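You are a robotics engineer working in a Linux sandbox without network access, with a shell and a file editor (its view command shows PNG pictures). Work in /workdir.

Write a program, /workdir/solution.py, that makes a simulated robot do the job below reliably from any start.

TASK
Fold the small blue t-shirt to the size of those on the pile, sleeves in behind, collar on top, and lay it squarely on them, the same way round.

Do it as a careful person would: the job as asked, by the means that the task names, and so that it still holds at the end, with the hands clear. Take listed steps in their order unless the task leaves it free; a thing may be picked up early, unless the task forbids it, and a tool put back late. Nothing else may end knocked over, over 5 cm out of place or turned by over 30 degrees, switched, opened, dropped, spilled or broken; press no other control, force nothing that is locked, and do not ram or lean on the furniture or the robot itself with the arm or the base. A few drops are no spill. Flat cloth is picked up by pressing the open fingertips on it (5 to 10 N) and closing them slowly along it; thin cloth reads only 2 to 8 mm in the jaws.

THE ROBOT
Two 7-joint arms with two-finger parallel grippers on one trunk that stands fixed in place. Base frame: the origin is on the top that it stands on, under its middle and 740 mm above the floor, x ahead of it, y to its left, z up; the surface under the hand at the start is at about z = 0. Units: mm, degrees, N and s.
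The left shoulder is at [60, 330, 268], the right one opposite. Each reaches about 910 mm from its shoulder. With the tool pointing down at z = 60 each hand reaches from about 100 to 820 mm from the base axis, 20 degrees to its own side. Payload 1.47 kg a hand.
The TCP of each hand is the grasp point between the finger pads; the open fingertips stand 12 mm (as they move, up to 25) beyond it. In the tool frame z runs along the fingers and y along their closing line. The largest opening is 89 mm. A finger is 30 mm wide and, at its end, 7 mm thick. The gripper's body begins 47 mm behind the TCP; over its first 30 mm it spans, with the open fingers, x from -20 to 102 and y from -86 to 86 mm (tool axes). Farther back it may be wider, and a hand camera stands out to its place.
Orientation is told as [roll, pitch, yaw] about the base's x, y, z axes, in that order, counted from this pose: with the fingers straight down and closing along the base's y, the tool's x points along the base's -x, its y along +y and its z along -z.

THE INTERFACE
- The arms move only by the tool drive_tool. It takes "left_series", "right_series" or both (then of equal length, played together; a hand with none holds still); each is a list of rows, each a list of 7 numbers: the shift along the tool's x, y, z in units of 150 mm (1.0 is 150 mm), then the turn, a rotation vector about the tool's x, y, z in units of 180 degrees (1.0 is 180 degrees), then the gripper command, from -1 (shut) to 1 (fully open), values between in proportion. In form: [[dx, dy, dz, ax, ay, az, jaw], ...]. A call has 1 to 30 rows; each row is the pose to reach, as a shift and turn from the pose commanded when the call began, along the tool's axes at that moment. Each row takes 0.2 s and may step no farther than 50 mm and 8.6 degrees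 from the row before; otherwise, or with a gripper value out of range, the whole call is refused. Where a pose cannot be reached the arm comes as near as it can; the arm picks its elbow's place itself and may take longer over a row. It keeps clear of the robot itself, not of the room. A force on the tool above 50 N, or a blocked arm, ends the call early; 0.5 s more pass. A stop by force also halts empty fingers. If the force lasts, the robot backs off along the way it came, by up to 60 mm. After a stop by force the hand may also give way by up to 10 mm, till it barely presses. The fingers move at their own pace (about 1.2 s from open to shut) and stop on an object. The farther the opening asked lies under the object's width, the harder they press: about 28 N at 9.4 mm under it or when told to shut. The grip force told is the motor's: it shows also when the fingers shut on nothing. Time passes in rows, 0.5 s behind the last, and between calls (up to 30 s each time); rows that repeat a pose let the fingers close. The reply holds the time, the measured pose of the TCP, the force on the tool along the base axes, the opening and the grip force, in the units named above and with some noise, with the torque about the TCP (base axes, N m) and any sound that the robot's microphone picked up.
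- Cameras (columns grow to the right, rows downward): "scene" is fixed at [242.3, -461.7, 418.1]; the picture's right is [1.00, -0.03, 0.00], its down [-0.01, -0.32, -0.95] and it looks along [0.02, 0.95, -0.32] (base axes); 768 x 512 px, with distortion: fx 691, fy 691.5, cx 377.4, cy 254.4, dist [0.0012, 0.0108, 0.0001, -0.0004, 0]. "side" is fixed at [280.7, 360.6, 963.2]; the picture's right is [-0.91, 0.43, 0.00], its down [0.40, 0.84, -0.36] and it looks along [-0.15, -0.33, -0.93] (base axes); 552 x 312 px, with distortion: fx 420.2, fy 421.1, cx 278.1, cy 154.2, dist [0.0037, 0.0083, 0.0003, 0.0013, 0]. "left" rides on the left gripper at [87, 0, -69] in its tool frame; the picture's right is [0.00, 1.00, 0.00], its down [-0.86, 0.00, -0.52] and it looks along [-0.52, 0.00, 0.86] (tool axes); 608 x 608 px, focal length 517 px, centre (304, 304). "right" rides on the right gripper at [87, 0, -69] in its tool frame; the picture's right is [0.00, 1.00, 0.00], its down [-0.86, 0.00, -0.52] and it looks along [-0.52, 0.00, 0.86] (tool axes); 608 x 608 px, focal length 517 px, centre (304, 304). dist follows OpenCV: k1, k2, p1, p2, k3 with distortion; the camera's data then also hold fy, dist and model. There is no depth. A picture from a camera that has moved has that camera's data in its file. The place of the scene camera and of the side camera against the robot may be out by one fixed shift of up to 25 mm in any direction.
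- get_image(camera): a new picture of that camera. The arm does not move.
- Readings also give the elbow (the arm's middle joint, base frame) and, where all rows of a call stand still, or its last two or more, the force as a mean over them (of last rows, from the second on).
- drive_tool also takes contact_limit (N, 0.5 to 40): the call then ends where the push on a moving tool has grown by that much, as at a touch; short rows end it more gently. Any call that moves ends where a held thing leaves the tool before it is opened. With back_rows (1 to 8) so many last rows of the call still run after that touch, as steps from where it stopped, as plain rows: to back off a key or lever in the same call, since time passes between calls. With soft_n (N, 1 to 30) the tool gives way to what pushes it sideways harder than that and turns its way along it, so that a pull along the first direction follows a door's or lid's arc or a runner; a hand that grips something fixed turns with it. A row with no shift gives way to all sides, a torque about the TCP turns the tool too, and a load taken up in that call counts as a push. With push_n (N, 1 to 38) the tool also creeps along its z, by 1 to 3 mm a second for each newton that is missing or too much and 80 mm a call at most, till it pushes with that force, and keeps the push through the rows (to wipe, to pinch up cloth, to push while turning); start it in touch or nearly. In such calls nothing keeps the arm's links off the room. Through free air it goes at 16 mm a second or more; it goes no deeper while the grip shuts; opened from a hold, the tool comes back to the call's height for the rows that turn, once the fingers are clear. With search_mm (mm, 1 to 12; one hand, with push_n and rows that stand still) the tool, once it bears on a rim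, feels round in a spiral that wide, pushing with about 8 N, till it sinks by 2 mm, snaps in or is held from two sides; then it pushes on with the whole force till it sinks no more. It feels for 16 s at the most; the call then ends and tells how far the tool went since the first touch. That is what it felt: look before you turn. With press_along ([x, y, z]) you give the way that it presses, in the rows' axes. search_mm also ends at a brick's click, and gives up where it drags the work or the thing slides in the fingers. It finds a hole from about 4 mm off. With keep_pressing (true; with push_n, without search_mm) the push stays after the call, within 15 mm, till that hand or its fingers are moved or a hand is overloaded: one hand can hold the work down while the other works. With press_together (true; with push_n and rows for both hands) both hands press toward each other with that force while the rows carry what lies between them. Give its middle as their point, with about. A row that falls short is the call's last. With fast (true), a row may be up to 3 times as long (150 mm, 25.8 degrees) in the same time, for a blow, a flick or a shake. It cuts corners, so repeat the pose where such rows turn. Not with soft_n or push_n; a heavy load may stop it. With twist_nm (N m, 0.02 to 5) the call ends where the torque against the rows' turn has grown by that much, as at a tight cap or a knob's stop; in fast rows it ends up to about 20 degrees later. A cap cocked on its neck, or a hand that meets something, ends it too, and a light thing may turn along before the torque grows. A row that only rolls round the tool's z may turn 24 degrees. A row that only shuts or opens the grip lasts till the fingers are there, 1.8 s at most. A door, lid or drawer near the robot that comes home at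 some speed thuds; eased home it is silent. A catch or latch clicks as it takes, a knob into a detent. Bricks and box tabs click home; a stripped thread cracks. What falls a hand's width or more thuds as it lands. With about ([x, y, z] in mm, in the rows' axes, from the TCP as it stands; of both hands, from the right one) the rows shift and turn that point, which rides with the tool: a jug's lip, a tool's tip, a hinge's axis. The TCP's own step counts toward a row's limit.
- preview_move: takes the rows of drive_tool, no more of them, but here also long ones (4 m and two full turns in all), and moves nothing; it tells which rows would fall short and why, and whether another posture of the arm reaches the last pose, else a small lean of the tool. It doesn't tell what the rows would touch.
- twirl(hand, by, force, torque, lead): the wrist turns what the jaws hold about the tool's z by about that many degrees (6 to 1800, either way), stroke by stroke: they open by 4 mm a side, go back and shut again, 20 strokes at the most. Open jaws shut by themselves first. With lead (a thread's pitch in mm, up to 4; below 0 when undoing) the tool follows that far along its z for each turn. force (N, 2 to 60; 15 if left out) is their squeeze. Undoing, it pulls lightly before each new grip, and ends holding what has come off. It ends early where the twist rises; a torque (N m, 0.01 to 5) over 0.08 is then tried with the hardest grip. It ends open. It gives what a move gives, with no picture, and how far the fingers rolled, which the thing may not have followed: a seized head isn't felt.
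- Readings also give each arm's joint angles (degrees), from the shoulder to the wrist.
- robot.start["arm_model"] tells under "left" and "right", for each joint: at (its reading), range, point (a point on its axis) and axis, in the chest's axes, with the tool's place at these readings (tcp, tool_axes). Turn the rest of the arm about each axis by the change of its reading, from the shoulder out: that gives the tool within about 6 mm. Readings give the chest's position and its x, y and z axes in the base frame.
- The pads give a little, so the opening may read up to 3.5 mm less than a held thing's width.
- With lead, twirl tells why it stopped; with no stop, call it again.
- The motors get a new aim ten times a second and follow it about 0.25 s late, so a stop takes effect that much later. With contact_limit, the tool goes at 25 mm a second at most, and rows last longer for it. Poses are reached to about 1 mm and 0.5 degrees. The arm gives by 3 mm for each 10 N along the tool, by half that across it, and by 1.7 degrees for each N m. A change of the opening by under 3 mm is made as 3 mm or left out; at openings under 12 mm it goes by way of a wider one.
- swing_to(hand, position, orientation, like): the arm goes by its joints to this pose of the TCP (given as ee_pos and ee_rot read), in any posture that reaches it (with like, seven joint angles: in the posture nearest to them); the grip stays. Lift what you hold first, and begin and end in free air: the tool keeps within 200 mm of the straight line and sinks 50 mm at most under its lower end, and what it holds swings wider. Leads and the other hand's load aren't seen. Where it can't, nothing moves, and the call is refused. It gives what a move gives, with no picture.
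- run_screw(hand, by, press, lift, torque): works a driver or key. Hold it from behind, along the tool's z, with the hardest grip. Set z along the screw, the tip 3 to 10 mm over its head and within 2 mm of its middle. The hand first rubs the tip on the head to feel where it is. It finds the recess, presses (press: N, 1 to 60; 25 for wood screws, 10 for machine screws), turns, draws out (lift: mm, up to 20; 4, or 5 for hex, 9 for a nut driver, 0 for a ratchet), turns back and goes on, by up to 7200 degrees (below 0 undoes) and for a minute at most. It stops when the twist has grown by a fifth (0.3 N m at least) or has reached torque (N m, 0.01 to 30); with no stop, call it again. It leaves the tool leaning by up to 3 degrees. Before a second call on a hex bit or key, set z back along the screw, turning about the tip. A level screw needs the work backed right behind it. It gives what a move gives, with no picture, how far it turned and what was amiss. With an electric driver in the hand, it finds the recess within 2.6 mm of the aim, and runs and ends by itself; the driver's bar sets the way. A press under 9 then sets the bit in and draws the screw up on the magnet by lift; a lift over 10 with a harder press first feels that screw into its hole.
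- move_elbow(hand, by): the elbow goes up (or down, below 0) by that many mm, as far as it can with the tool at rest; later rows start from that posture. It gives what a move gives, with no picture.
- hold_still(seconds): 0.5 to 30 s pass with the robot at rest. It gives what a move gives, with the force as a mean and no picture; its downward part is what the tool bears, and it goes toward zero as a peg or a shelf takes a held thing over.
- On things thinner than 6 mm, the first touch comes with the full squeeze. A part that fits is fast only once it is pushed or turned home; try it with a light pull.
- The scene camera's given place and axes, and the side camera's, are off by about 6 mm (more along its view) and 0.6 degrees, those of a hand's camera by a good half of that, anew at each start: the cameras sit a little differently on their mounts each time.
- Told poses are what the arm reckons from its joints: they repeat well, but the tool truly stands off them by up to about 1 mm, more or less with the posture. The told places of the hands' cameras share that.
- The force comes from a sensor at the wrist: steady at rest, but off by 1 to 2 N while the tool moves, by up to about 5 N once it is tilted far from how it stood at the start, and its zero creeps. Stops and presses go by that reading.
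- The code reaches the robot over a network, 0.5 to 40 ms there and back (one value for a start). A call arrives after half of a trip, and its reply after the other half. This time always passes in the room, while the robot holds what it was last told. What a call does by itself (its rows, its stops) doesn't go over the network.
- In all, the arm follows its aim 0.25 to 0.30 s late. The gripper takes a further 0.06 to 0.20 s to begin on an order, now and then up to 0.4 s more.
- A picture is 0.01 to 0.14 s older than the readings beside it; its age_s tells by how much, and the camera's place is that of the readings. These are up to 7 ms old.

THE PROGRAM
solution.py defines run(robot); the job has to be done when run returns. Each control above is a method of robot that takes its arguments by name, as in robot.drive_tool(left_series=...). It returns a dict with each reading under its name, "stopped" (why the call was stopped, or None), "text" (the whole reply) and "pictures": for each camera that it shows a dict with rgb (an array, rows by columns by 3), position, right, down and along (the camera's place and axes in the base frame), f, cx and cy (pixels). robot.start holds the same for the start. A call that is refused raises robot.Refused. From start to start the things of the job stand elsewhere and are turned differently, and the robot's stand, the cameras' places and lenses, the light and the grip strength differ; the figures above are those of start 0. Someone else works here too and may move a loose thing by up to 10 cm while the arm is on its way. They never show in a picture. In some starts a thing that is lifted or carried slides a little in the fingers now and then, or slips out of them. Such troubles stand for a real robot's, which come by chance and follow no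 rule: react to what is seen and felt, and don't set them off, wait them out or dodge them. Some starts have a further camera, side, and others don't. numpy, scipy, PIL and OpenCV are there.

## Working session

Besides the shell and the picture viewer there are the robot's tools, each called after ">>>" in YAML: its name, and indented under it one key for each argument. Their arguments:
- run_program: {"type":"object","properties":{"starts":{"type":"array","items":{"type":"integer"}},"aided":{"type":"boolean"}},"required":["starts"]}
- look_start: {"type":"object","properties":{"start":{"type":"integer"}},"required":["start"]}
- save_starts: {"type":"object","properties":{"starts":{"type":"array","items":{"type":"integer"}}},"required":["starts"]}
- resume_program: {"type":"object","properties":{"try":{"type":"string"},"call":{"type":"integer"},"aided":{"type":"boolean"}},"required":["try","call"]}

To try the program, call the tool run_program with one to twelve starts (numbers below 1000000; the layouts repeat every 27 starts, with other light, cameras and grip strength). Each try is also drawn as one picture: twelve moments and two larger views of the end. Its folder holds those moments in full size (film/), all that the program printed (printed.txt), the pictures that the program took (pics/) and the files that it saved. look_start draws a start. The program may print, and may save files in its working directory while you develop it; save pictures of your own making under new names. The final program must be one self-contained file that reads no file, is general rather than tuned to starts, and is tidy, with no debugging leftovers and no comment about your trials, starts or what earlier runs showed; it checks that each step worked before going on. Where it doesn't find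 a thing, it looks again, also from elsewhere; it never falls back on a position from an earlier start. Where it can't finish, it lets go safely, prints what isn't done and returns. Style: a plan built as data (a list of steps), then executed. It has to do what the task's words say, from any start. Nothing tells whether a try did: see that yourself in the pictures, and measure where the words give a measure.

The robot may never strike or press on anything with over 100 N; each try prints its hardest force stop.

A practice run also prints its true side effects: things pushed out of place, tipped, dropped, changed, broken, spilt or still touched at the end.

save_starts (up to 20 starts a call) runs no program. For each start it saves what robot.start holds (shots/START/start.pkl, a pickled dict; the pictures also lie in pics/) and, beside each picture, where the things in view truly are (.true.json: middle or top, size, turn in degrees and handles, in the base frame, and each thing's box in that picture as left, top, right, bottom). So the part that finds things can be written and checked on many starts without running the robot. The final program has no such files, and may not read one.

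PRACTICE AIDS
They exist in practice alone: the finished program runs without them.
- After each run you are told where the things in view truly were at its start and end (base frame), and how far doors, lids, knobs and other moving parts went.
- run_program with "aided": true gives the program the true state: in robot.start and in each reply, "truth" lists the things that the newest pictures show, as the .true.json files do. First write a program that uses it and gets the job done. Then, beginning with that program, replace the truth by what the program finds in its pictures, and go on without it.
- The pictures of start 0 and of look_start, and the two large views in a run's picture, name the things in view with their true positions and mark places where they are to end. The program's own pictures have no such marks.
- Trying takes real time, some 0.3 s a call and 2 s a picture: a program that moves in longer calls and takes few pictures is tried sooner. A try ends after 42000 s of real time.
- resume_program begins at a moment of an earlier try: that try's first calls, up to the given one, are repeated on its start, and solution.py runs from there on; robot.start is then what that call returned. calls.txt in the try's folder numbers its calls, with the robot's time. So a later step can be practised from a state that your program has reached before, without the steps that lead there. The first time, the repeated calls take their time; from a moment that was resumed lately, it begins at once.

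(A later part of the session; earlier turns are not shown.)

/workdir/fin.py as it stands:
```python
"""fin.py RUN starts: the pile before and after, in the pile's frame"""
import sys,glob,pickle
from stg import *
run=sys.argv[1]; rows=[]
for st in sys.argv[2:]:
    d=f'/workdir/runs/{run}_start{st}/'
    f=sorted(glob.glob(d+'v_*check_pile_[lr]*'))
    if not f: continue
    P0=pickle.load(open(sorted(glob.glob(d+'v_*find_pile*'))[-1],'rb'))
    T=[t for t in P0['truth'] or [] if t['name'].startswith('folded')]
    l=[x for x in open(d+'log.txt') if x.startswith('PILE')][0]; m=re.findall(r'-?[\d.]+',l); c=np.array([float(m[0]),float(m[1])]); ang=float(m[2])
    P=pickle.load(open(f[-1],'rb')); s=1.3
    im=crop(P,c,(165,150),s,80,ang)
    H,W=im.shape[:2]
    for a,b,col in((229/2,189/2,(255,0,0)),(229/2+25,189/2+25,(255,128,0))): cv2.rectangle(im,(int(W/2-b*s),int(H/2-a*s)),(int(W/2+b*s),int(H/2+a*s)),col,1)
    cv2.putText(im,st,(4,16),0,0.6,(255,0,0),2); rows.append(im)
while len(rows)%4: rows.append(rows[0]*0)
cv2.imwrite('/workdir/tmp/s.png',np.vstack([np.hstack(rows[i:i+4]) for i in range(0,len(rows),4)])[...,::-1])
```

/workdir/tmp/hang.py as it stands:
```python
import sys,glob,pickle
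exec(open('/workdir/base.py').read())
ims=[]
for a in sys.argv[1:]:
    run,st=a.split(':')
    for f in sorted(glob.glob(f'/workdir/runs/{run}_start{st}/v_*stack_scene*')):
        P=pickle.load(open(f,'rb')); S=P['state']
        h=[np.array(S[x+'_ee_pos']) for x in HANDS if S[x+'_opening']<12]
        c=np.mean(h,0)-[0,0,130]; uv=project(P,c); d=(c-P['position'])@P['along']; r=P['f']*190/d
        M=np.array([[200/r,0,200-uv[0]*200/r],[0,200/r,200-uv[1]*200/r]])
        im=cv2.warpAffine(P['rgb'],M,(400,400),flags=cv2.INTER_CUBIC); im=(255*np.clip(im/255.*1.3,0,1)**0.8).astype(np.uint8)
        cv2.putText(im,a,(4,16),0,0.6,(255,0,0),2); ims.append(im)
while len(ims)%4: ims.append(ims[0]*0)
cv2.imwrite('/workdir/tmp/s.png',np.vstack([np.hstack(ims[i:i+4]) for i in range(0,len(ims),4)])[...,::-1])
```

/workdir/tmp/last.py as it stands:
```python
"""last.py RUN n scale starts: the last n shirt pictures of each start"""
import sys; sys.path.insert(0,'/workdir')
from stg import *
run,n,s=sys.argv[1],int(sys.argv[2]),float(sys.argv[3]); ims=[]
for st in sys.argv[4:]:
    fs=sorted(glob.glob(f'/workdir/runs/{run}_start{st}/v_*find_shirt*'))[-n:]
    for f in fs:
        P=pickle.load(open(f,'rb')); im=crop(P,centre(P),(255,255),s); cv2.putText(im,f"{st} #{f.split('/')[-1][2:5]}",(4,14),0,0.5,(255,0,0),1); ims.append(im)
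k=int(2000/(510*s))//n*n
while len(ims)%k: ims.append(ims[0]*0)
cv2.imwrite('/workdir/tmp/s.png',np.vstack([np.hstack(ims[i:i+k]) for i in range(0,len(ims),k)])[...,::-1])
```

>>> run_program:
  starts: [76,78,66,57,75,72,62,60,68,71,73,56]
  aided: true

```text
start 76: the program ran to its end; ended at 178 s after 84 calls; force stops 3, the hardest at 80 N; side effects: none; picture: runs/018_start76/film.png
truly, at the start (base frame, mm): small blue t-shirt middle [327.0, 69.0, 26.0], its own corners (two of the hem, then the upper outer ends) [[344.0, 62.0, 1.0], [309.0, 120.0, 1.0], [287.0, 155.0, 5.0], [394.0, -3.0, 1.0]], the middle of its top edge [324.0, 184.0, 1.0], 24% lying open; folded blue t-shirt middle [367.0, -391.0, 52.0], turned -75.0 degrees; folded blue t-shirt middle [372.0, -383.0, 31.0], turned -73.0 degrees; folded blue t-shirt middle [368.0, -389.0, 10.0], turned -76.0 degrees; clothes basket middle [454.0, 510.0, 25.0], turned -90.0 degrees
truly, at the end (base frame, mm): small blue t-shirt middle [375.0, 22.0, 6.0], its own corners (two of the hem, then the upper outer ends) [[159.0, -133.0, 2.0], [166.0, 130.0, 14.0], [449.0, 196.0, 1.0], [454.0, -132.0, 1.0]], the middle of its top edge [580.0, 17.0, 4.0], 86% lying open; folded blue t-shirt middle [367.0, -391.0, 52.0], turned -75.0 degrees

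start 78: the program ran to its end; ended at 253 s after 156 calls; force stops 0; side effects: none; picture: runs/018_start78/film.png
truly, at the start (base frame, mm): small blue t-shirt middle [325.0, 50.0, 26.0], its own corners (two of the hem, then the upper outer ends) [[342.0, 40.0, 1.0], [318.0, 103.0, 1.0], [303.0, 142.0, 5.0], [378.0, -34.0, 1.0]], the middle of its top edge [344.0, 163.0, 1.0], 24% lying open; folded blue t-shirt middle [363.0, -308.0, 52.0], turned -77.0 degrees; folded blue t-shirt middle [368.0, -299.0, 31.0], turned -76.0 degrees; folded blue t-shirt middle [365.0, -304.0, 10.0], turned -79.0 degrees; clothes basket middle [454.0, 510.0, 25.0], turned -90.0 degrees
truly, at the end (base frame, mm): small blue t-shirt middle [358.0, -313.0, 81.0], its own corners (two of the hem, then the upper outer ends) [[421.0, -266.0, 69.0], [418.0, -319.0, 70.0], [355.0, -338.0, 71.0], [424.0, -257.0, 76.0]], the middle of its top edge [462.0, -301.0, 64.0], 26% lying open; folded blue t-shirt middle [363.0, -308.0, 52.0], turned -77.0 degrees

start 66: the program ran to its end; ended at 228 s after 139 calls; force stops 0; side effects: none; picture: runs/018_start66/film.png
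truly, at the start (base frame, mm): small blue t-shirt middle [313.0, -3.0, 26.0], its own corners (two of the hem, then the upper outer ends) [[331.0, -7.0, 1.0], [289.0, 45.0, 1.0], [262.0, 77.0, 5.0], [389.0, -65.0, 1.0]], the middle of its top edge [295.0, 111.0, 1.0], 24% lying open; folded blue t-shirt middle [290.0, -360.0, 52.0], turned -77.0 degrees; folded blue t-shirt middle [296.0, -350.0, 31.0], turned -76.0 degrees; folded blue t-shirt middle [292.0, -356.0, 10.0], turned -79.0 degrees
truly, at the end (base frame, mm): small blue t-shirt middle [285.0, -355.0, 78.0], its own corners (two of the hem, then the upper outer ends) [[385.0, -324.0, 64.0], [371.0, -374.0, 69.0], [288.0, -324.0, 88.0], [392.0, -256.0, 47.0]], the middle of its top edge [372.0, -325.0, 74.0], 27% lying open; folded blue t-shirt middle [290.0, -360.0, 52.0], turned -77.0 degrees

start 57: the program ran to its end; ended at 219 s after 133 calls; force stops 0; side effects: none; picture: runs/018_start57/film.png
truly, at the start (base frame, mm): small blue t-shirt middle [343.0, 5.0, 26.0], its own corners (two of the hem, then the upper outer ends) [[358.0, -7.0, 1.0], [342.0, 58.0, 1.0], [331.0, 99.0, 5.0], [386.0, -84.0, 1.0]], the middle of its top edge [375.0, 115.0, 1.0], 24% lying open; folded blue t-shirt middle [378.0, -311.0, 52.0], turned -103.0 degrees; folded blue t-shirt middle [384.0, -314.0, 31.0], turned -102.0 degrees; folded blue t-shirt middle [377.0, -317.0, 10.0], turned -105.0 degrees; clothes basket middle [454.0, 510.0, 25.0], turned -90.0 degrees
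truly, at the end (base frame, mm): small blue t-shirt middle [384.0, -298.0, 81.0], its own corners (two of the hem, then the upper outer ends) [[485.0, -235.0, 54.0], [445.0, -381.0, 64.0], [465.0, -294.0, 64.0], [430.0, -348.0, 71.0]], the middle of its top edge [491.0, -317.0, 66.0], 26% lying open; folded blue t-shirt middle [378.0, -311.0, 52.0], turned -103.0 degrees

start 75: the program ran to its end; ended at 193 s after 125 calls; force stops 0; side effects: none; picture: runs/018_start75/film.png
truly, at the start (base frame, mm): small blue t-shirt middle [300.0, -40.0, 26.0], its own corners (two of the hem, then the upper outer ends) [[318.0, -45.0, 1.0], [278.0, 9.0, 1.0], [253.0, 42.0, 5.0], [373.0, -106.0, 1.0]], the middle of its top edge [288.0, 74.0, 1.0], 24% lying open; folded blue t-shirt middle [349.0, -353.0, 52.0], turned -67.0 degrees; folded blue t-shirt middle [352.0, -350.0, 31.0], turned -66.0 degrees
truly, at the end (base frame, mm): small blue t-shirt middle [348.0, -351.0, 82.0], its own corners (two of the hem, then the upper outer ends) [[401.0, -287.0, 64.0], [462.0, -366.0, 64.0], [447.0, -339.0, 65.0], [396.0, -324.0, 79.0]], the middle of its top edge [434.0, -309.0, 84.0], 26% lying open; folded blue t-shirt middle [349.0, -353.0, 52.0], turned -67.0 degrees

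start 72: the program ran to its end; ended at 207 s after 123 calls; force stops 0; side effects: none; picture: runs/018_start72/film.png
truly, at the start (base frame, mm): small blue t-shirt middle [321.0, 2.0, 26.0], its own corners (two of the hem, then the upper outer ends) [[340.0, 3.0, 1.0], [286.0, 42.0, 1.0], [251.0, 66.0, 5.0], [411.0, -38.0, 1.0]], the middle of its top edge [274.0, 107.0, 1.0], 24% lying open; clothes basket middle [454.0, 510.0, 25.0], turned -90.0 degrees; folded blue t-shirt middle [290.0, -366.0, 52.0], turned -65.0 degrees; washing powder box middle [699.0, 520.0, 65.0], turned -85.0 degrees; folded blue t-shirt middle [292.0, -364.0, 31.0], turned -64.0 degrees; folded blue t-shirt middle [290.0, -371.0, 10.0], turned -66.0 degrees
truly, at the end (base frame, mm): small blue t-shirt middle [387.0, 1.0, 10.0], its own corners (two of the hem, then the upper outer ends) [[176.0, -1.0, 16.0], [171.0, 30.0, 14.0], [463.0, -17.0, 32.0], [450.0, -61.0, 1.0]], the middle of its top edge [584.0, 26.0, 2.0], 44% lying open; folded blue t-shirt middle [290.0, -366.0, 52.0], turned -65.0 degrees

start 62: the program ran to its end; ended at 192 s after 122 calls; force stops 0; side effects: none; picture: runs/018_start62/film.png
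truly, at the start (base frame, mm): small blue t-shirt middle [296.0, 68.0, 26.0], its own corners (two of the hem, then the upper outer ends) [[313.0, 60.0, 1.0], [284.0, 120.0, 1.0], [266.0, 158.0, 5.0], [355.0, -11.0, 1.0]], the middle of its top edge [306.0, 183.0, 1.0], 23% lying open; folded blue t-shirt middle [448.0, -291.0, 52.0], turned -113.0 degrees; folded blue t-shirt middle [454.0, -287.0, 31.0], turned -112.0 degrees; folded blue t-shirt middle [446.0, -289.0, 10.0], turned -115.0 degrees
truly, at the end (base frame, mm): small blue t-shirt middle [432.0, -282.0, 80.0], its own corners (two of the hem, then the upper outer ends) [[539.0, -263.0, 64.0], [476.0, -355.0, 73.0], [461.0, -305.0, 81.0], [458.0, -333.0, 77.0]], the middle of its top edge [539.0, -344.0, 64.0], 26% lying open

start 60: the program ran to its end; ended at 246 s after 157 calls; force stops 0; side effects: none; picture: runs/018_start60/film.png
truly, at the start (base frame, mm): small blue t-shirt middle [298.0, 57.0, 26.0], its own corners (two of the hem, then the upper outer ends) [[316.0, 53.0, 1.0], [273.0, 105.0, 1.0], [246.0, 137.0, 5.0], [375.0, -4.0, 1.0]], the middle of its top edge [278.0, 171.0, 1.0], 24% lying open; clothes basket middle [404.0, 610.0, 25.0], turned -90.0 degrees; washing powder box middle [649.0, 620.0, 65.0], turned -85.0 degrees; folded blue t-shirt middle [335.0, -256.0, 52.0], turned -78.0 degrees; folded blue t-shirt middle [341.0, -245.0, 31.0], turned -76.0 degrees; folded blue t-shirt middle [337.0, -252.0, 10.0], turned -79.0 degrees
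truly, at the end (base frame, mm): small blue t-shirt middle [325.0, -267.0, 78.0], its own corners (two of the hem, then the upper outer ends) [[399.0, -154.0, 77.0], [451.0, -330.0, 33.0], [356.0, -297.0, 75.0], [325.0, -232.0, 69.0]], the middle of its top edge [426.0, -242.0, 64.0], 29% lying open; folded blue t-shirt middle [335.0, -256.0, 52.0], turned -78.0 degrees

start 68: the program ran to its end; ended at 192 s after 119 calls; force stops 0; side effects: none; picture: runs/018_start68/film.png
truly, at the start (base frame, mm): small blue t-shirt middle [309.0, 172.0, 26.0], its own corners (two of the hem, then the upper outer ends) [[325.0, 160.0, 1.0], [306.0, 225.0, 1.0], [293.0, 265.0, 5.0], [355.0, 84.0, 1.0]], the middle of its top edge [337.0, 283.0, 1.0], 23% lying open; clothes basket middle [454.0, 610.0, 25.0], turned -90.0 degrees; washing powder box middle [699.0, 620.0, 65.0], turned -85.0 degrees; folded blue t-shirt middle [290.0, -307.0, 52.0], turned -65.0 degrees; folded blue t-shirt middle [292.0, -305.0, 31.0], turned -64.0 degrees; folded blue t-shirt middle [290.0, -312.0, 10.0], turned -66.0 degrees
truly, at the end (base frame, mm): small blue t-shirt middle [530.0, 67.0, 14.0], its own corners (two of the hem, then the upper outer ends) [[661.0, -48.0, 2.0], [636.0, 116.0, 19.0], [528.0, 94.0, 9.0], [516.0, 98.0, 24.0]], the middle of its top edge [631.0, 54.0, 2.0], 29% lying open; folded blue t-shirt middle [290.0, -307.0, 52.0], turned -65.0 degrees

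start 71: the program ran to its end; ended at 207 s after 124 calls; force stops 0; side effects: none; picture: runs/018_start71/film.png
truly, at the start (base frame, mm): small blue t-shirt middle [383.0, -79.0, 26.0], its own corners (two of the hem, then the upper outer ends) [[398.0, -91.0, 1.0], [381.0, -26.0, 1.0], [369.0, 14.0, 5.0], [427.0, -168.0, 1.0]], the middle of its top edge [413.0, 31.0, 1.0], 24% lying open; folded blue t-shirt middle [412.0, -370.0, 52.0], turned -85.0 degrees; folded blue t-shirt middle [419.0, -361.0, 31.0], turned -84.0 degrees; folded blue t-shirt middle [414.0, -369.0, 10.0], turned -87.0 degrees; clothes basket middle [454.0, 410.0, 25.0], turned -90.0 degrees
truly, at the end (base frame, mm): small blue t-shirt middle [410.0, -364.0, 78.0], its own corners (two of the hem, then the upper outer ends) [[490.0, -308.0, 64.0], [527.0, -441.0, 71.0], [542.0, -373.0, 79.0], [411.0, -408.0, 70.0]], the middle of its top edge [510.0, -344.0, 64.0], 29% lying open; folded blue t-shirt middle [412.0, -370.0, 52.0], turned -85.0 degrees

start 73: the program ran to its end; ended at 192 s after 126 calls; force stops 0; side effects: none; picture: runs/018_start73/film.png
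truly, at the start (base frame, mm): small blue t-shirt middle [357.0, 3.0, 26.0], its own corners (two of the hem, then the upper outer ends) [[374.0, -6.0, 1.0], [347.0, 55.0, 1.0], [329.0, 94.0, 5.0], [415.0, -77.0, 1.0]], the middle of its top edge [370.0, 117.0, 1.0], 24% lying open; folded blue t-shirt middle [278.0, -275.0, 52.0], turned -89.0 degrees; folded blue t-shirt middle [286.0, -269.0, 31.0], turned -88.0 degrees; folded blue t-shirt middle [279.0, -277.0, 10.0], turned -90.0 degrees; clothes basket middle [404.0, 460.0, 25.0], turned -90.0 degrees
truly, at the end (base frame, mm): small blue t-shirt middle [263.0, -274.0, 83.0], its own corners (two of the hem, then the upper outer ends) [[328.0, -208.0, 88.0], [326.0, -304.0, 77.0], [334.0, -257.0, 83.0], [311.0, -316.0, 74.0]], the middle of its top edge [368.0, -273.0, 79.0], 24% lying open; folded blue t-shirt middle [278.0, -275.0, 52.0], turned -89.0 degrees

start 56: the program ran to its end; ended at 201 s after 127 calls; force stops 0; side effects: none; picture: runs/018_start56/film.png
truly, at the start (base frame, mm): small blue t-shirt middle [351.0, -131.0, 26.0], its own corners (two of the hem, then the upper outer ends) [[367.0, -141.0, 1.0], [345.0, -78.0, 1.0], [330.0, -39.0, 5.0], [402.0, -216.0, 1.0]], the middle of its top edge [372.0, -18.0, 1.0], 23% lying open; folded blue t-shirt middle [227.0, -549.0, 52.0], turned -69.0 degrees; folded blue t-shirt middle [231.0, -545.0, 31.0], turned -68.0 degrees
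truly, at the end (base frame, mm): small blue t-shirt middle [216.0, -540.0, 82.0], its own corners (two of the hem, then the upper outer ends) [[292.0, -493.0, 82.0], [283.0, -534.0, 78.0], [313.0, -524.0, 63.0], [240.0, -551.0, 86.0]], the middle of its top edge [314.0, -514.0, 68.0], 24% lying open
```

```bash
cd /workdir; S="76 78 66 57 75 72 62 60 68 71 73 56"; python3 sm.py 018 $S; rm -f tmp/s.png; python3 fin.py 018 $S; grep -B6 -A3 STOP runs/018_start76/log.txt | cut -c1-260 | head -80
```

```text
76 | | | s0.3u m43.19/-66.0 T F12 (4.7 7.2) L265 s0.44u m18.16/-8.0 H0 F12 (2.9 3.2) L268 !!stopped in row 5 (right hand): the force on the tool passed its limit at 80 N (the readings are from after the stop !!stopped (right hand): the force on the tool passed its limit at 64 N (the readings are from after the stop); the co !!stopped (left hand): the force on the tool passed its limit at 68 N (the readings are from after the stop); the com s0.32d m25.23/-62.0 H180 F14 (3.2 3.2) L320 s0.38d m4.88/-38.0 H0 F12 (2.2 2.5) L262 <<it does not work out.>>
78 | | | s0.3u m41.28/-54.0 T F8 (4.4 6.5) L261 s0.39u m18.16/-26.0 H0 F8 (3.2 3.6) L256 s0.51d m0.88/-10.0 S0 F25 (4.0 4.0) L217 s0.47d m1.64/-16.0 H0 F8 (2.5 2.5) L279 s0.59d m0.44/22.0 | F20 (2.9 2.5) | F25 (3.2 3.2) | F25 (3.6 3.2) | F22 (2.5 2.9) P 172.0 221.0 0.94 4.1 | F20 (4.8) <<the shirt's print does not show on the pile.>>
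66 | | | s0.28u m43.14/-62.0 T F12 (5.6 4.8) L270 s0.51u m18.16/-6.0 H0 F12 (2.8 3.6) L264 s0.63d m0.44/-2.0 S0 F25 (2.5 2.8) L252 s0.7d m0.68/24.0 | F10 (4.5 2.8) | NOWAY:-14:inf F22 (3.1 2.5) | NOWAY:-35:inf F-1 (3.1 3.1) | F5 (4.5 3.1) P 176.0 218.0 0.97 2.5 | F17 (4.8) <<the shirt's print does not show on the pile.>>
57 | | | s0.3u m41.0/-58.0 T F8 (4.1 6.5) L272 s0.46u m18.16/-8.0 H0 F8 (4.3 3.6) L271 s0.73d m0.53/70.0 | F25 (4.1 3.6) | F25 !!right hand  (row 9: the arm would meet the other arm; short by 45.0 mm and 12.0 degrees) MISS:the:hands:do:not:get:where:they:should !!stopped in row 1 (left hand): the arm was blocked (arm near the other arm); the commanded pose is now the measured  F25 (4.3 3.1) | F25 (3.1 2.9) | F14 (2.9 2.9) P 174.0 211.0 0.96 9.0 | F20 (4.1) FINAL [ 9.6 -2.3] 11.0
75 | | | s0.29u m45.56/-48.0 T F10 (4.1 5.7) L274 s0.43u m18.16/4.0 H0 F12 (2.7 3.5) L264 s0.58d m0.48/38.0 | F21 (3.2 3.5) | F25 (3.2 2.4) | F24 (3.2 3.5) | F22 (3.2 2.4) P 202.0 225.0 0.9 1.5 | F20 (4.1) <<the shirt's print does not show on the pile.>>
72 | | | s0.26u m43.21/-52.0 T F12 (3.8 4.9) L277 s0.34u m19.63/-56.0 H0 F12 (5.9 2.4) L296 s0.63d m1.48/88.0 H0 F12 (2.4 3.5) L278 s0.68d m0.46/32.0 | F25 (3.5 3.5) | F25 (3.8 3.1) | F25 (2.8 3.8) F25 (3.5) F25 (4.9) <<the side is not folded straight.>>
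62 | | | s0.29u m41.37/-60.0 T F11 (5.3 6.5) L262 s0.44u m18.16/-42.0 H0 F11 (3.0 3.4) L239 s0.63d m0.92/34.0 | F25 (6.5 2.3) | F25 (7.2 3.0) | F25 (2.7 2.3) | F22 (1.5 2.7) P 174.0 215.0 0.94 5.0 | F18 (5.7) FINAL [-4.4 -1.6] 9.5
60 | | | s0.28u m43.15/-64.0 T F8 (4.3 6.7) L261 s0.39u m18.16/-20.0 H0 F8 (1.9 2.4) L245 s0.47d m1.51/54.0 S0 F25 (3.1 2.9) L305 s0.67d m1.96/76.0 H0 F8 (2.9 3.6) L270 s0.68d m0.68/48.0 | F25 (4.1 2.4) | F25 (4.1 2.4) | F20 (2.9 2.4) | F20 (2.4 2.9) P 182.0 219.0 0.97 6.5 | F20!63.0 F17 (4.1) <<the shirt's print does not show on the pile.>>
68 | | | s0.29u m43.35/-52.0 T F8 (4.4 6.8) L270 s0.45u m18.16/12.0 H0 F8 (3.6 3.6) L267 s0.64d m0.48/60.0 | F25 (2.9 3.2) | F25 (2.9 1.5) | F25 (3.2 2.9) | F21 (0.0 0.0) MISS:the:fingers:catch:no:cloth F22 (3.2 2.5) P 196.0 215.0 0.98 25.2 <<the folded shirt is out of shape.>>
71 | | | s0.32u m41.41/-60.0 T F8 (5.3 6.8) L270 !!left hand  (row 2: the arm would meet the robot's body; short by 11.0 mm and 0.0 degrees) s0.42u m18.16/-6.0 H0 F8 (3.4 4.2) L260 s0.58d m0.45/56.0 | F25 (3.4 3.0) | F25 (3.0 2.3) | F25 (3.0 4.2) | F22 (2.3 3.0) P 186.0 213.0 0.92 4.4 | F20 (5.7) FINAL [20.5 14.9] 31.5
73 | | | s0.3u m41.33/-54.0 T F8 (4.8 6.8) L273 s0.42u m18.16/-4.0 H0 F8 (3.2 3.6) L261 s0.63d m0.49/54.0 | F25 (2.7 3.6) | F25 (3.2 2.4) | F25 (3.2 3.2) | F16 (2.7 2.4) P 182.0 213.0 0.93 3.6 | F14!62.0 F14 (4.1) FINAL [-0.4 19.7] 25.7
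56 | | | s0.29u m40.99/-54.0 T F11 (6.4 6.4) L266 s0.39u m18.16/12.0 H0 F11 (2.0 4.0) L252 s0.52d m0.84/38.0 | F25 (3.2 4.8) | F25 (2.4 3.2) | F25 (3.2 4.0) | F21 (2.8 4.0) P 198.0 215.0 0.91 6.1 | F25 (4.0) FINAL [15.7 10.4] 8.5
      T [344 62 1] [309 120 1] [287 155 3] [394 -3 1] [324 187 2] 0.24 72.0 q [-15 -19 56 166 33 29 128] [1 24 42 128 -27 37 111]
#14 [670s t=49.2] pinch n=5 l:[297 180 26.1] [0 -0 -62] F[0.8, 0.5, 5.6] o4.7 g27.5 r:[404 -11 27.3] [-0 -0 131] F[-0.8, -0.5, 6.3] o7.2 g9.7
      T [344 62 1] [310 120 1] [301 156 1] [394 1 4] [307 177 0] 0.21 69.0 q [-18 -14 58 166 30 23 130] [2 26 40 128 -28 35 112]
#15 [853s t=52.8] lay_out n=11 l:[457 100 483.5] [0 0 -89] F[0.2, 0.0, -0.6] o4.3 g28.1 r:[460 -119 485.9] [0 0 91] F[-0.1, 0.4, -0.3] o6.8 g9.4
      T [462 -158 216] [476 51 121] [467 87 311] [460 -104 463] [464 98 442] 0.14 490.0 q [-13 8 49 68 -6 108 126] [-11 6 43 68 -4 108 120]
#16 [949s t=54.8] draw_taut n=9 l:[455 127 483.4] [-0 -0 -89] F[0.2, -1.4, -0.4] o4.3 g28.3 r:[461 -146 486.3] [0 0 91] F[0.1, 1.9, -0.2] o6.8 g9.2
    STOP stopped in row 4 (right hand): the force on the tool changed by as much as was asked; the commanded pose now lies on the row's line, as far along as t
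      T [446 -179 215] [470 67 121] [465 106 316] [461 -131 463] [457 113 448] 0.12 490.0 q [-17 3 46 72 -2 107 120] [-14 2 40 72 -2 107 115]
LAY 0 265 11.116642599791703
#17 [1169s t=59.5] put_down n=20 l:[222 118 39.4] [9 9 -88] F[0.4, -1.2, 0.0] o4.3 g27.8 r:[238 -145 36.8] [13 -0 91] F[-0.3, 1.5, 0.0] o6.8 g8.8
--
      T [460 -193 2] [556 85 4] [360 105 28] [213 -138 20] [225 96 22] 0.67 38.0 q [6 34 25 108 -20 42 114] [-24 23 47 131 -32 41 154]
#26 [1365s t=76.1] pinch n=5 l:[545 61 25.1] [0 -0 -108] F[-0.6, 0.8, 5.4] o2.9 g28.0 r:[469 -169 27.5] [0 5 72] F[-2.0, -0.4, 7.2] o3.2 g27.5
      T [474 -195 3] [560 75 10] [367 109 27] [229 -147 21] [233 88 22] 0.67 37.0 q [7 35 24 108 -20 41 114] [-23 24 45 131 -34 40 155]
#27 [1468s t=79.6] lay_out n=11 l:[456 114 484.3] [0 0 -89] F[0.3, 0.0, -0.2] o2.9 g28.3 r:[461 -134 484.3] [-0 0 91] F[0.0, 0.4, -0.4] o2.9 g27.9
      T [480 -151 469] [464 130 469] [423 176 113] [464 -167 118] [473 7 43] 0.13 474.0 q [3 4 28 70 -2 107 121] [-32 4 62 71 -4 107 118]
#28 [1507s t=81.1] draw_taut n=4 l:[456 127 484.3] [0 0 -89] F[0.0, -2.3, 0.0] o2.9 g28.2 r:[462 -149 485.0] [-0 -0 91] F[-0.2, 2.4, -0.4] o2.9 g28.5
    STOP stopped in row 3 (left hand): the force on the tool changed by as much as was asked; the commanded pose now lies on the row's line, as far along as th
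      T [480 -166 469] [464 142 469] [406 167 115] [454 -171 117] [482 7 48] 0.12 474.0 q [2 2 26 72 -1 106 119] [-34 2 60 72 -2 106 115]
LAY 0 268 11.5
#29 [1662s t=85.8] put_down n=20 l:[222 116 38.2] [10 9 -88] F[0.4, -1.3, -0.1] o2.5 g27.8 r:[237 -150 37.7] [13 -0 91] F[0.1, 1.7, -0.1] o2.9 g28.2
      T [245 -167 25] [235 135 28] [510 175 1] [507 -177 1] [636 -8 2] 0.81 34.0 q [13 -18 53 167 4 28 152] [-17 -19 62 162 38 44 100]
#30 [1726s t=88.9] release n=6 l:[190 113 146.3] [0 13 -89] F[0.3, -0.1, -0.4] o29.5 g0.1 r:[200 -146 149.2] [10 9 92] F[0.3, 0.2, -0.3] o29.9 g0.0
      T [221 -165 139] [213 134 134] [474 177 1] [471 -187 2] [596 -8 2] 0.82 139.0 q [24 -35 39 155 15 66 139] [1 -47 48 156 31 77 111]
#31 [1759s t=90.5] park n=5 l:[275 240 399.4] [0 1 -161] F[1.0, -38.6, -1.3] o89.3 g0.7 r:[278 -240 396.4] [-0 -1 159] F[-1.2, 37.4, 0.8] o89.3 g0.4
    STOP stopped in row 5 (right hand): the force on the tool passed its limit at 80 N (the readings are from after the stop); the commanded pose is now the me
      T [316 -199 398] [310 195 395] [249 177 73] [283 -181 85] [283 -18 9] 0.19 400.0 q [37 -46 -7 126 -6 99 50] [13 -44 5 125 4 99 37]
#32 [1791s t=91.7] straighten n=0 l:[287 248 427.3] [0 1 -168] F[-0.5, -31.7, -2.1] o89.3 g0.0 r:[277 -225 400.2] [-2 -1 161] F[0.2, 33.1, 2.0] o89.3 g0.4
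    STOP stopped (right hand): the force on the tool passed its limit at 64 N (the readings are from after the stop); the commanded pose is now the measured on
      T [314 -183 403] [318 201 422] [273 170 81] [292 -117 84] [322 22 17] 0.17 423.0 q [25 -42 -3 119 -2 102 35] [14 -44 6 124 6 99 38]
#33 [1829s t=93.0] straighten n=0 l:[286 240 428.9] [1 1 -169] F[-0.4, -0.6, -0.5] o88.9 g0.1 r:[297 -260 443.7] [-2 -0 172] F[-0.3, 2.2, -0.1] o88.9 g0.0
    STOP stopped (left hand): the force on the tool passed its limit at 68 N (the readings are from after the stop); the commanded pose is now the measured one
      T [350 -352 78] [256 -282 10] [254 -72 188] [337 -172 1] [305 43 46] 0.33 188.0 q [26 -42 -2 119 -1 101 35] [7 -39 4 114 4 104 19]
#34 [1858s t=93.8] park n=1 l:[310 322 480.4] [1 0 179] F[0.0, 0.1, -0.5] o88.9 g0.1 r:[311 -331 479.7] [0 -0 -180] F[0.1, 0.3, 0.2] o88.9 g0.1
      T [366 -330 75] [256 -285 5] [239 -225 18] [342 -176 1] [248 0 24] 0.35 88.0 q [28 -37 -14 105 -8 110 14] [8 -34 -4 105 -3 110 3]
--
      T [609 -201 4] [368 -117 11] [306 128 15] [496 71 1] [553 215 5] 0.73 33.0 q [27 39 33 104 -28 46 63] [-9 33 26 109 -21 42 41]
#54 [2697s t=159.5] pinch n=5 l:[377 -142 26.0] [-0 0 169] F[0.9, 1.1, 5.9] o2.2 g28.1 r:[589 -182 27.4] [-0 0 169] F[-0.7, 0.4, 6.4] o2.5 g28.1
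      T [606 -194 3] [366 -138 3] [305 122 15] [497 65 1] [550 211 4] 0.73 32.0 q [28 40 32 103 -29 45 64] [-8 34 26 109 -22 41 41]
#55 [2789s t=162.8] lay_out n=13 l:[457 102 483.1] [0 0 91] F[0.0, 0.2, -0.3] o2.2 g28.0 r:[463 -119 485.3] [0 0 91] F[-0.1, 0.2, -0.3] o2.5 g27.7
      T [455 -136 461] [458 113 456] [449 187 121] [406 -138 133] [473 -13 43] 0.17 473.0 q [-4 6 38 68 -4 107 -56] [1 6 30 67 -3 108 119]
#56 [2834s t=164.8] draw_taut n=6 l:[457 127 483.6] [0 0 91] F[0.4, -1.8, -0.5] o2.2 g27.7 r:[464 -144 485.1] [0 0 91] F[-0.2, 1.8, -0.4] o2.5 g28.0
    STOP stopped in row 5 (left hand): the force on the tool changed by as much as was asked; the commanded pose now lies on the row's line, as far along as th
      T [455 -161 460] [458 138 457] [420 188 122] [439 -160 130] [473 -10 48] 0.14 473.0 q [-7 2 35 72 -1 106 -60] [-2 3 28 70 -1 107 115]
LAY 0 262 10.819355511293793
#57 [3012s t=170.2] put_down n=20 l:[226 120 33.1] [0 -0 91] F[0.3, -0.9, 0.4] o2.2 g27.5 r:[240 -144 37.2] [13 -0 91] F[-0.3, 1.3, 0.1] o2.5 g27.6
```

View /workdir/tmp/s.png

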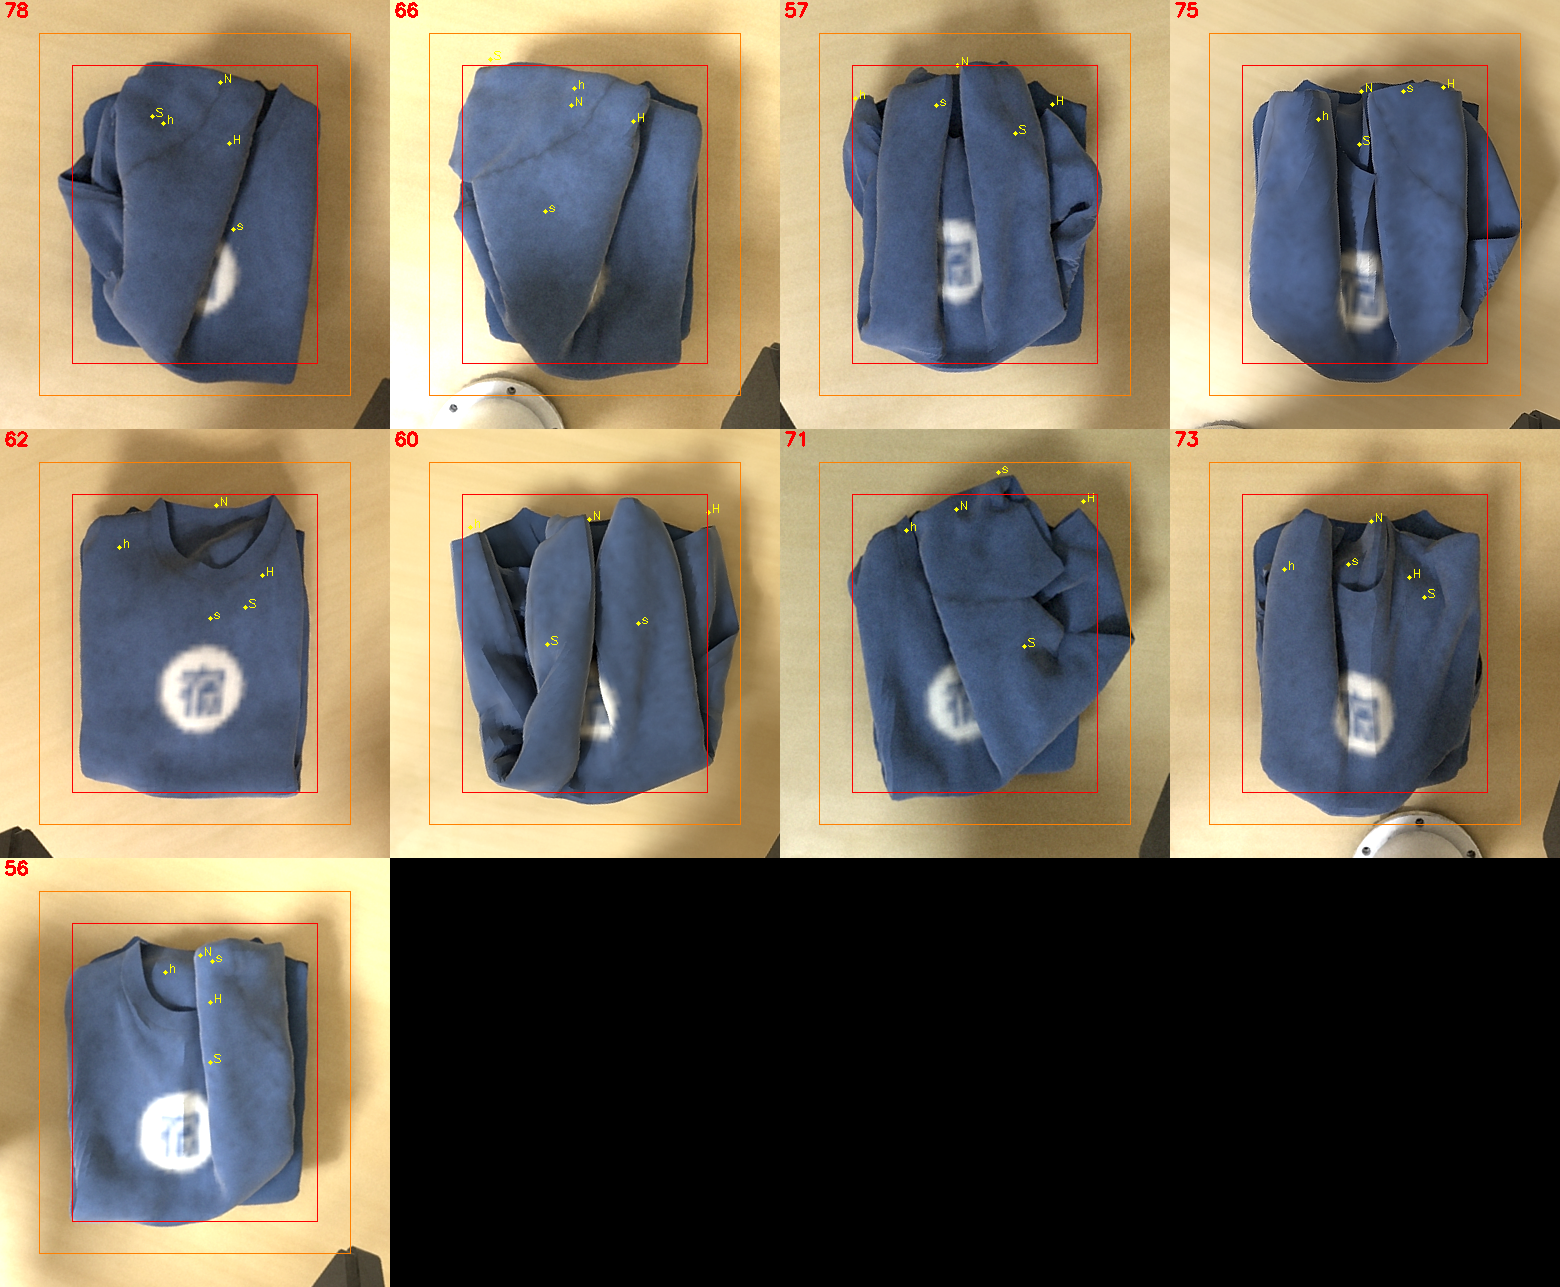

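```bash
cd /workdir; rm -f tmp/s.png; python3 tmp/hang.py 018:78 018:66 018:57 018:75 018:62 018:60 018:71 018:73 018:56; python3 - <<'EOF'
import cv2
im=cv2.imread('/workdir/tmp/s.png'); t=[im[r*400:(r+1)*400,c*400:(c+1)*400] for r in range(im.shape[0]//400) for c in range(4)][:18]
import numpy as np
cv2.imwrite('/workdir/tmp/s.png',cv2.resize(np.vstack([np.hstack(t[i:i+6]) for i in range(0,18,6)]),None,fx=.8,fy=.8,interpolation=cv2.INTER_AREA))
EOF
cp tmp/s.png tmp/s1.png; python3 tmp/last.py 018 2 0.6 78 66 57 75 62 60 71 73 56 68 72
```

```text
(no output)
```

View /workdir/tmp/s1.png

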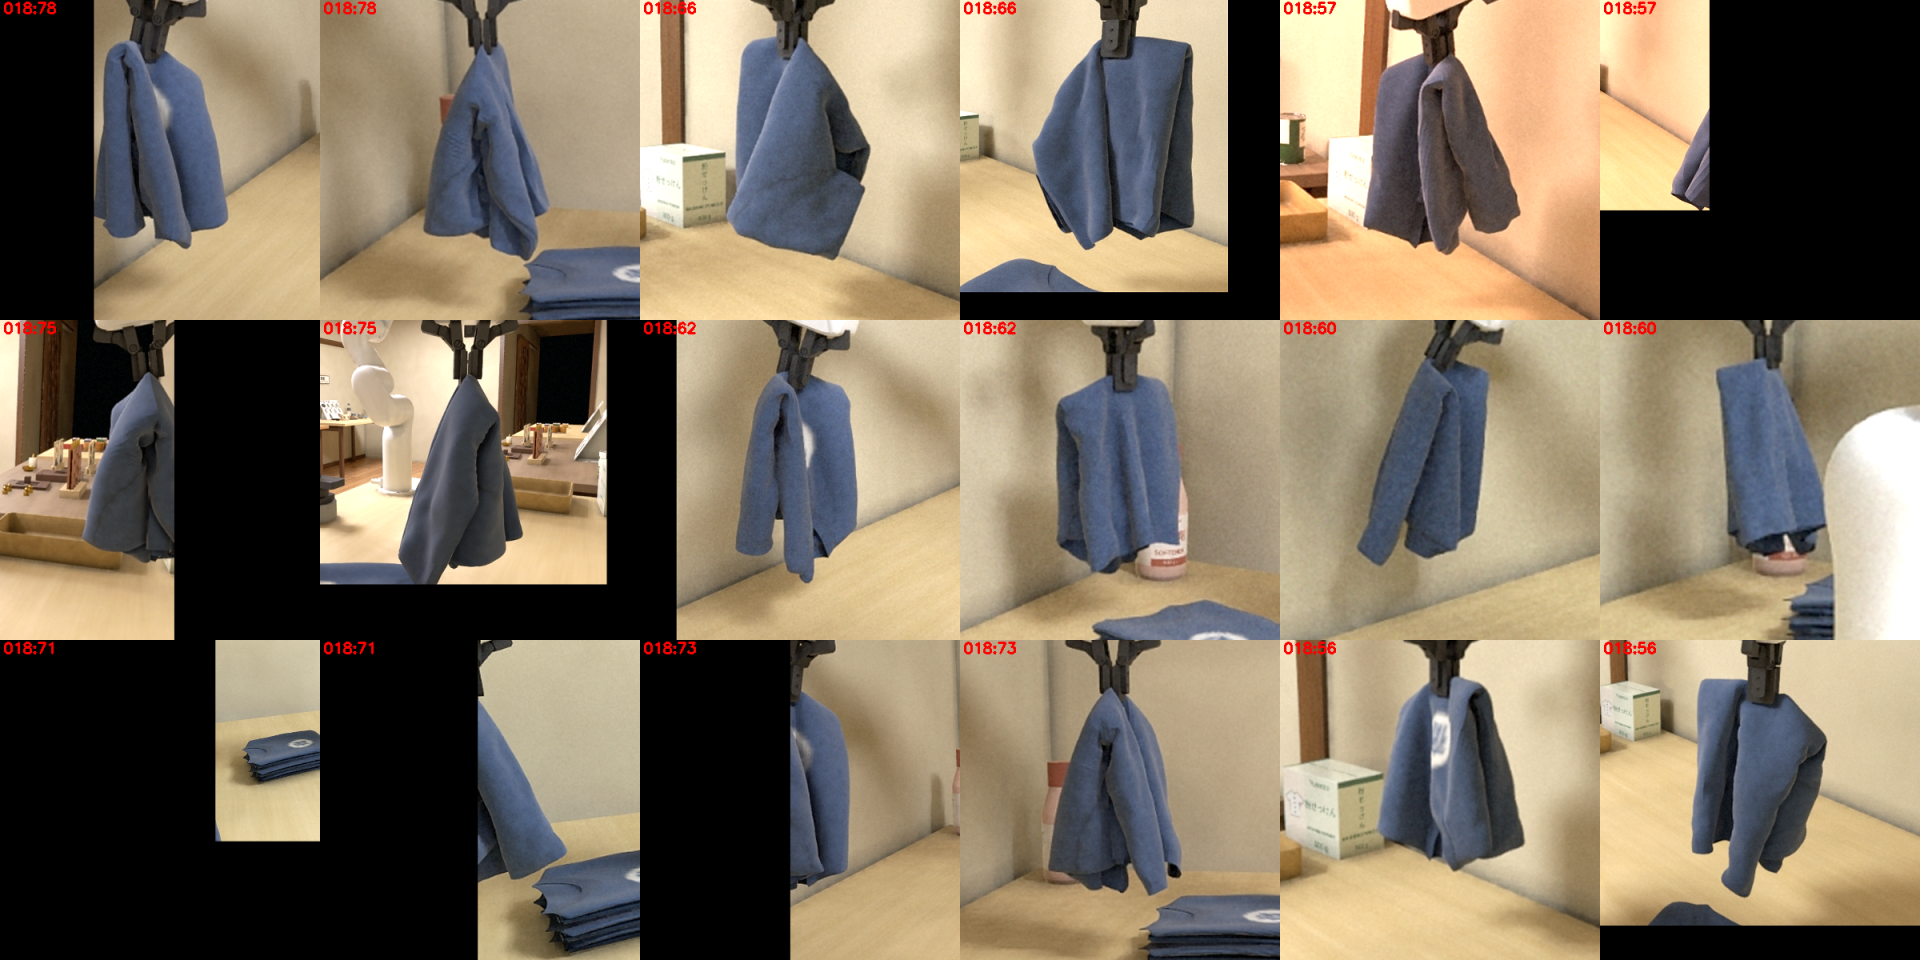

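View /workdir/tmp/s.png

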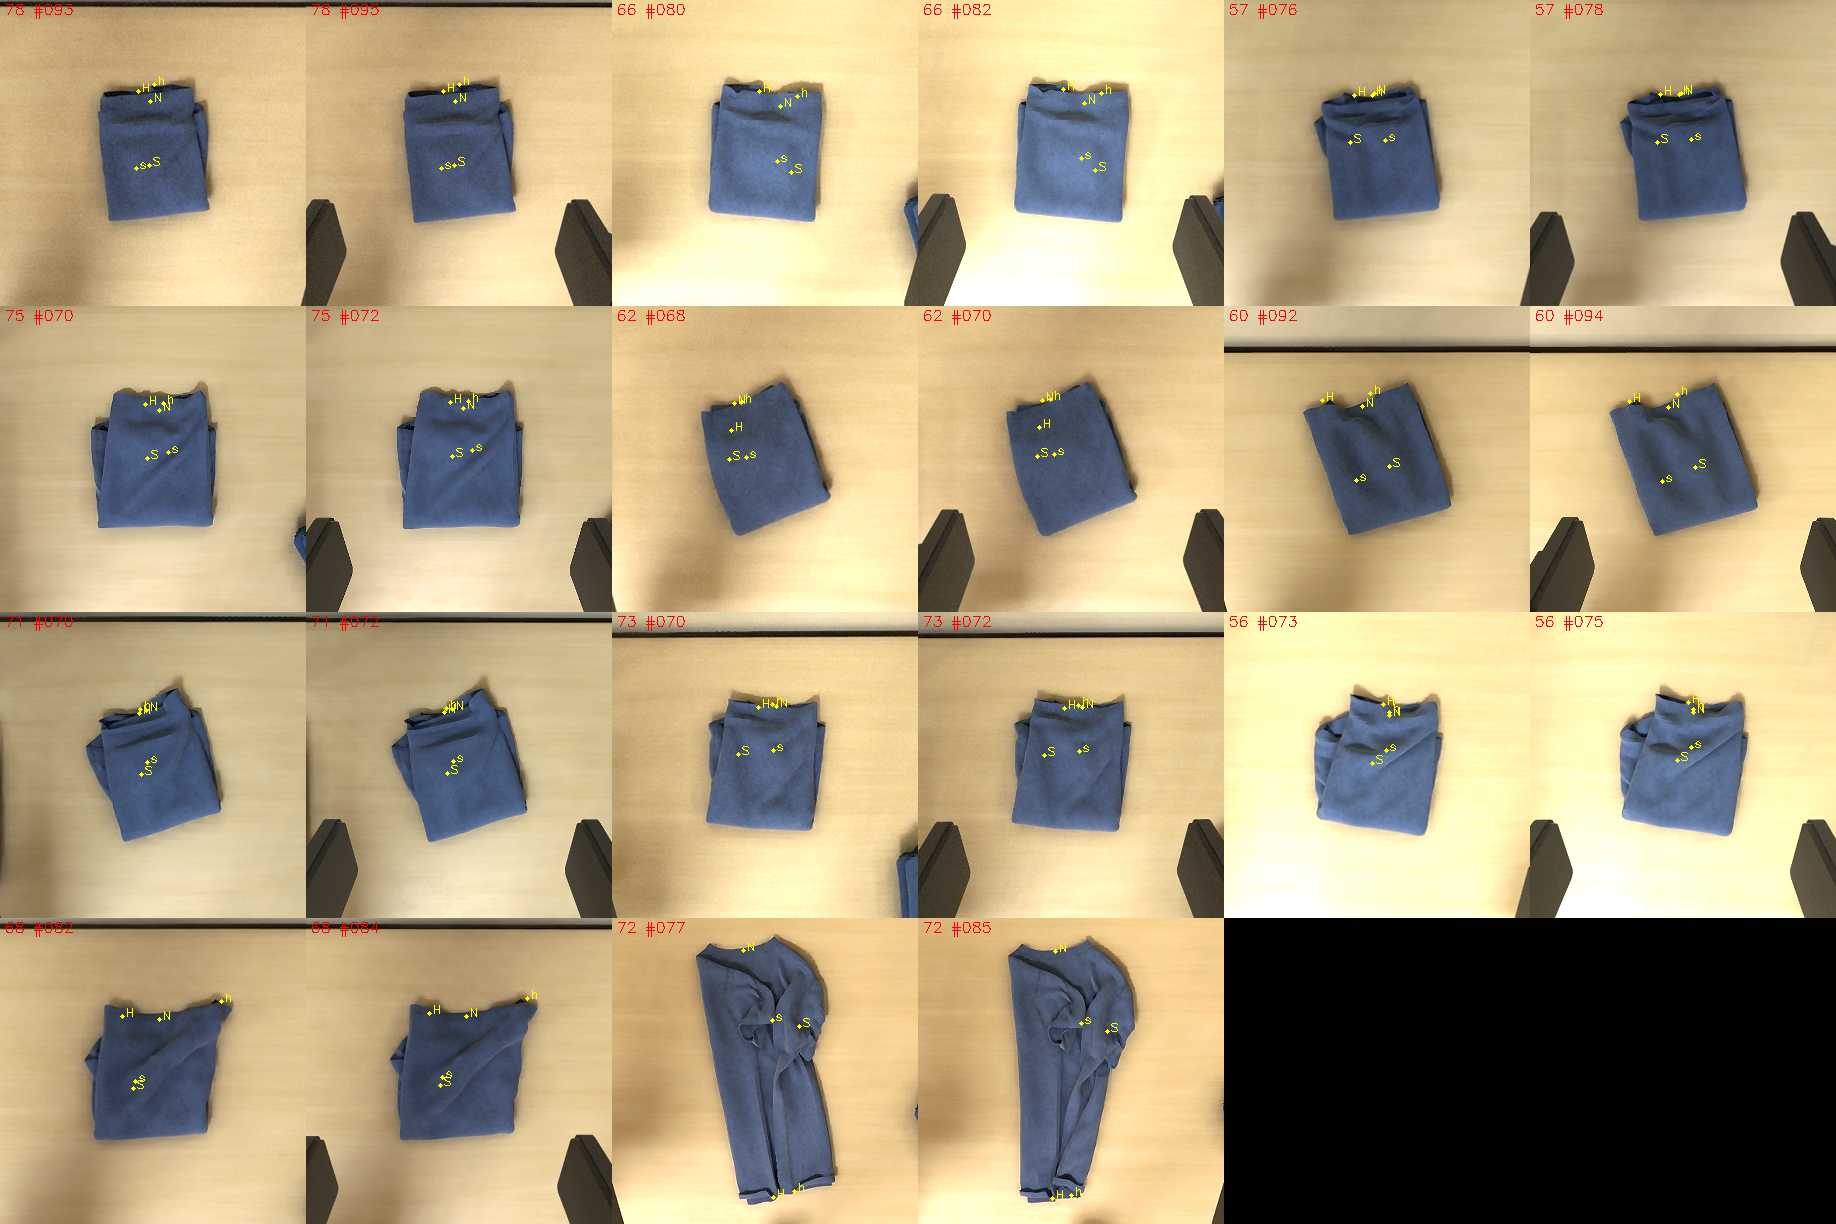

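```bash
cd /workdir; for d in runs/01[0-6]_*; do n=$(grep -cE "^#.* (stack|put_down) " $d/log.txt 2>/dev/null); if grep -qE "^#[0-9]+ .*stack n=.* l:.* r:" $d/log.txt 2>/dev/null; then echo $d $(ls $d | grep -E "v_.*(stack|check|final|run)" | tr '\n' ' '); fi; done
```

```text
runs/012_start22 v_070_stack_scene.pkl v_074_stack_right.pkl v_075_stack_scene.pkl
runs/012_start24 v_068_stack_scene.pkl v_072_stack_right.pkl v_073_stack_scene.pkl
runs/012_start9 v_057_stack_scene.pkl v_061_stack_right.pkl v_062_stack_scene.pkl
runs/014_start10 v_084_stack_scene.pkl
runs/015_start10 v_107_stack_scene.pkl
runs/015_start11 v_107_stack_scene.pkl v_114_check_pile_right.pkl v_115_check_pile_scene.pkl
runs/015_start18 v_100_stack_scene.pkl v_106_check_pile_right.pkl v_107_check_pile_scene.pkl
runs/015_start22 v_088_stack_scene.pkl v_094_check_pile_right.pkl v_095_check_pile_scene.pkl
runs/015_start5 v_093_stack_scene.pkl v_100_check_pile_right.pkl v_101_check_pile_scene.pkl
runs/015_start9 v_086_stack_scene.pkl v_093_check_pile_right.pkl v_094_check_pile_scene.pkl
runs/016_start12 v_089_stack_scene.pkl
runs/016_start22 v_089_stack_scene.pkl v_095_check_pile_right.pkl v_096_check_pile_scene.pkl
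runs/016_start5 v_116_stack_scene.pkl v_122_check_pile_right.pkl v_123_check_pile_scene.pkl
```

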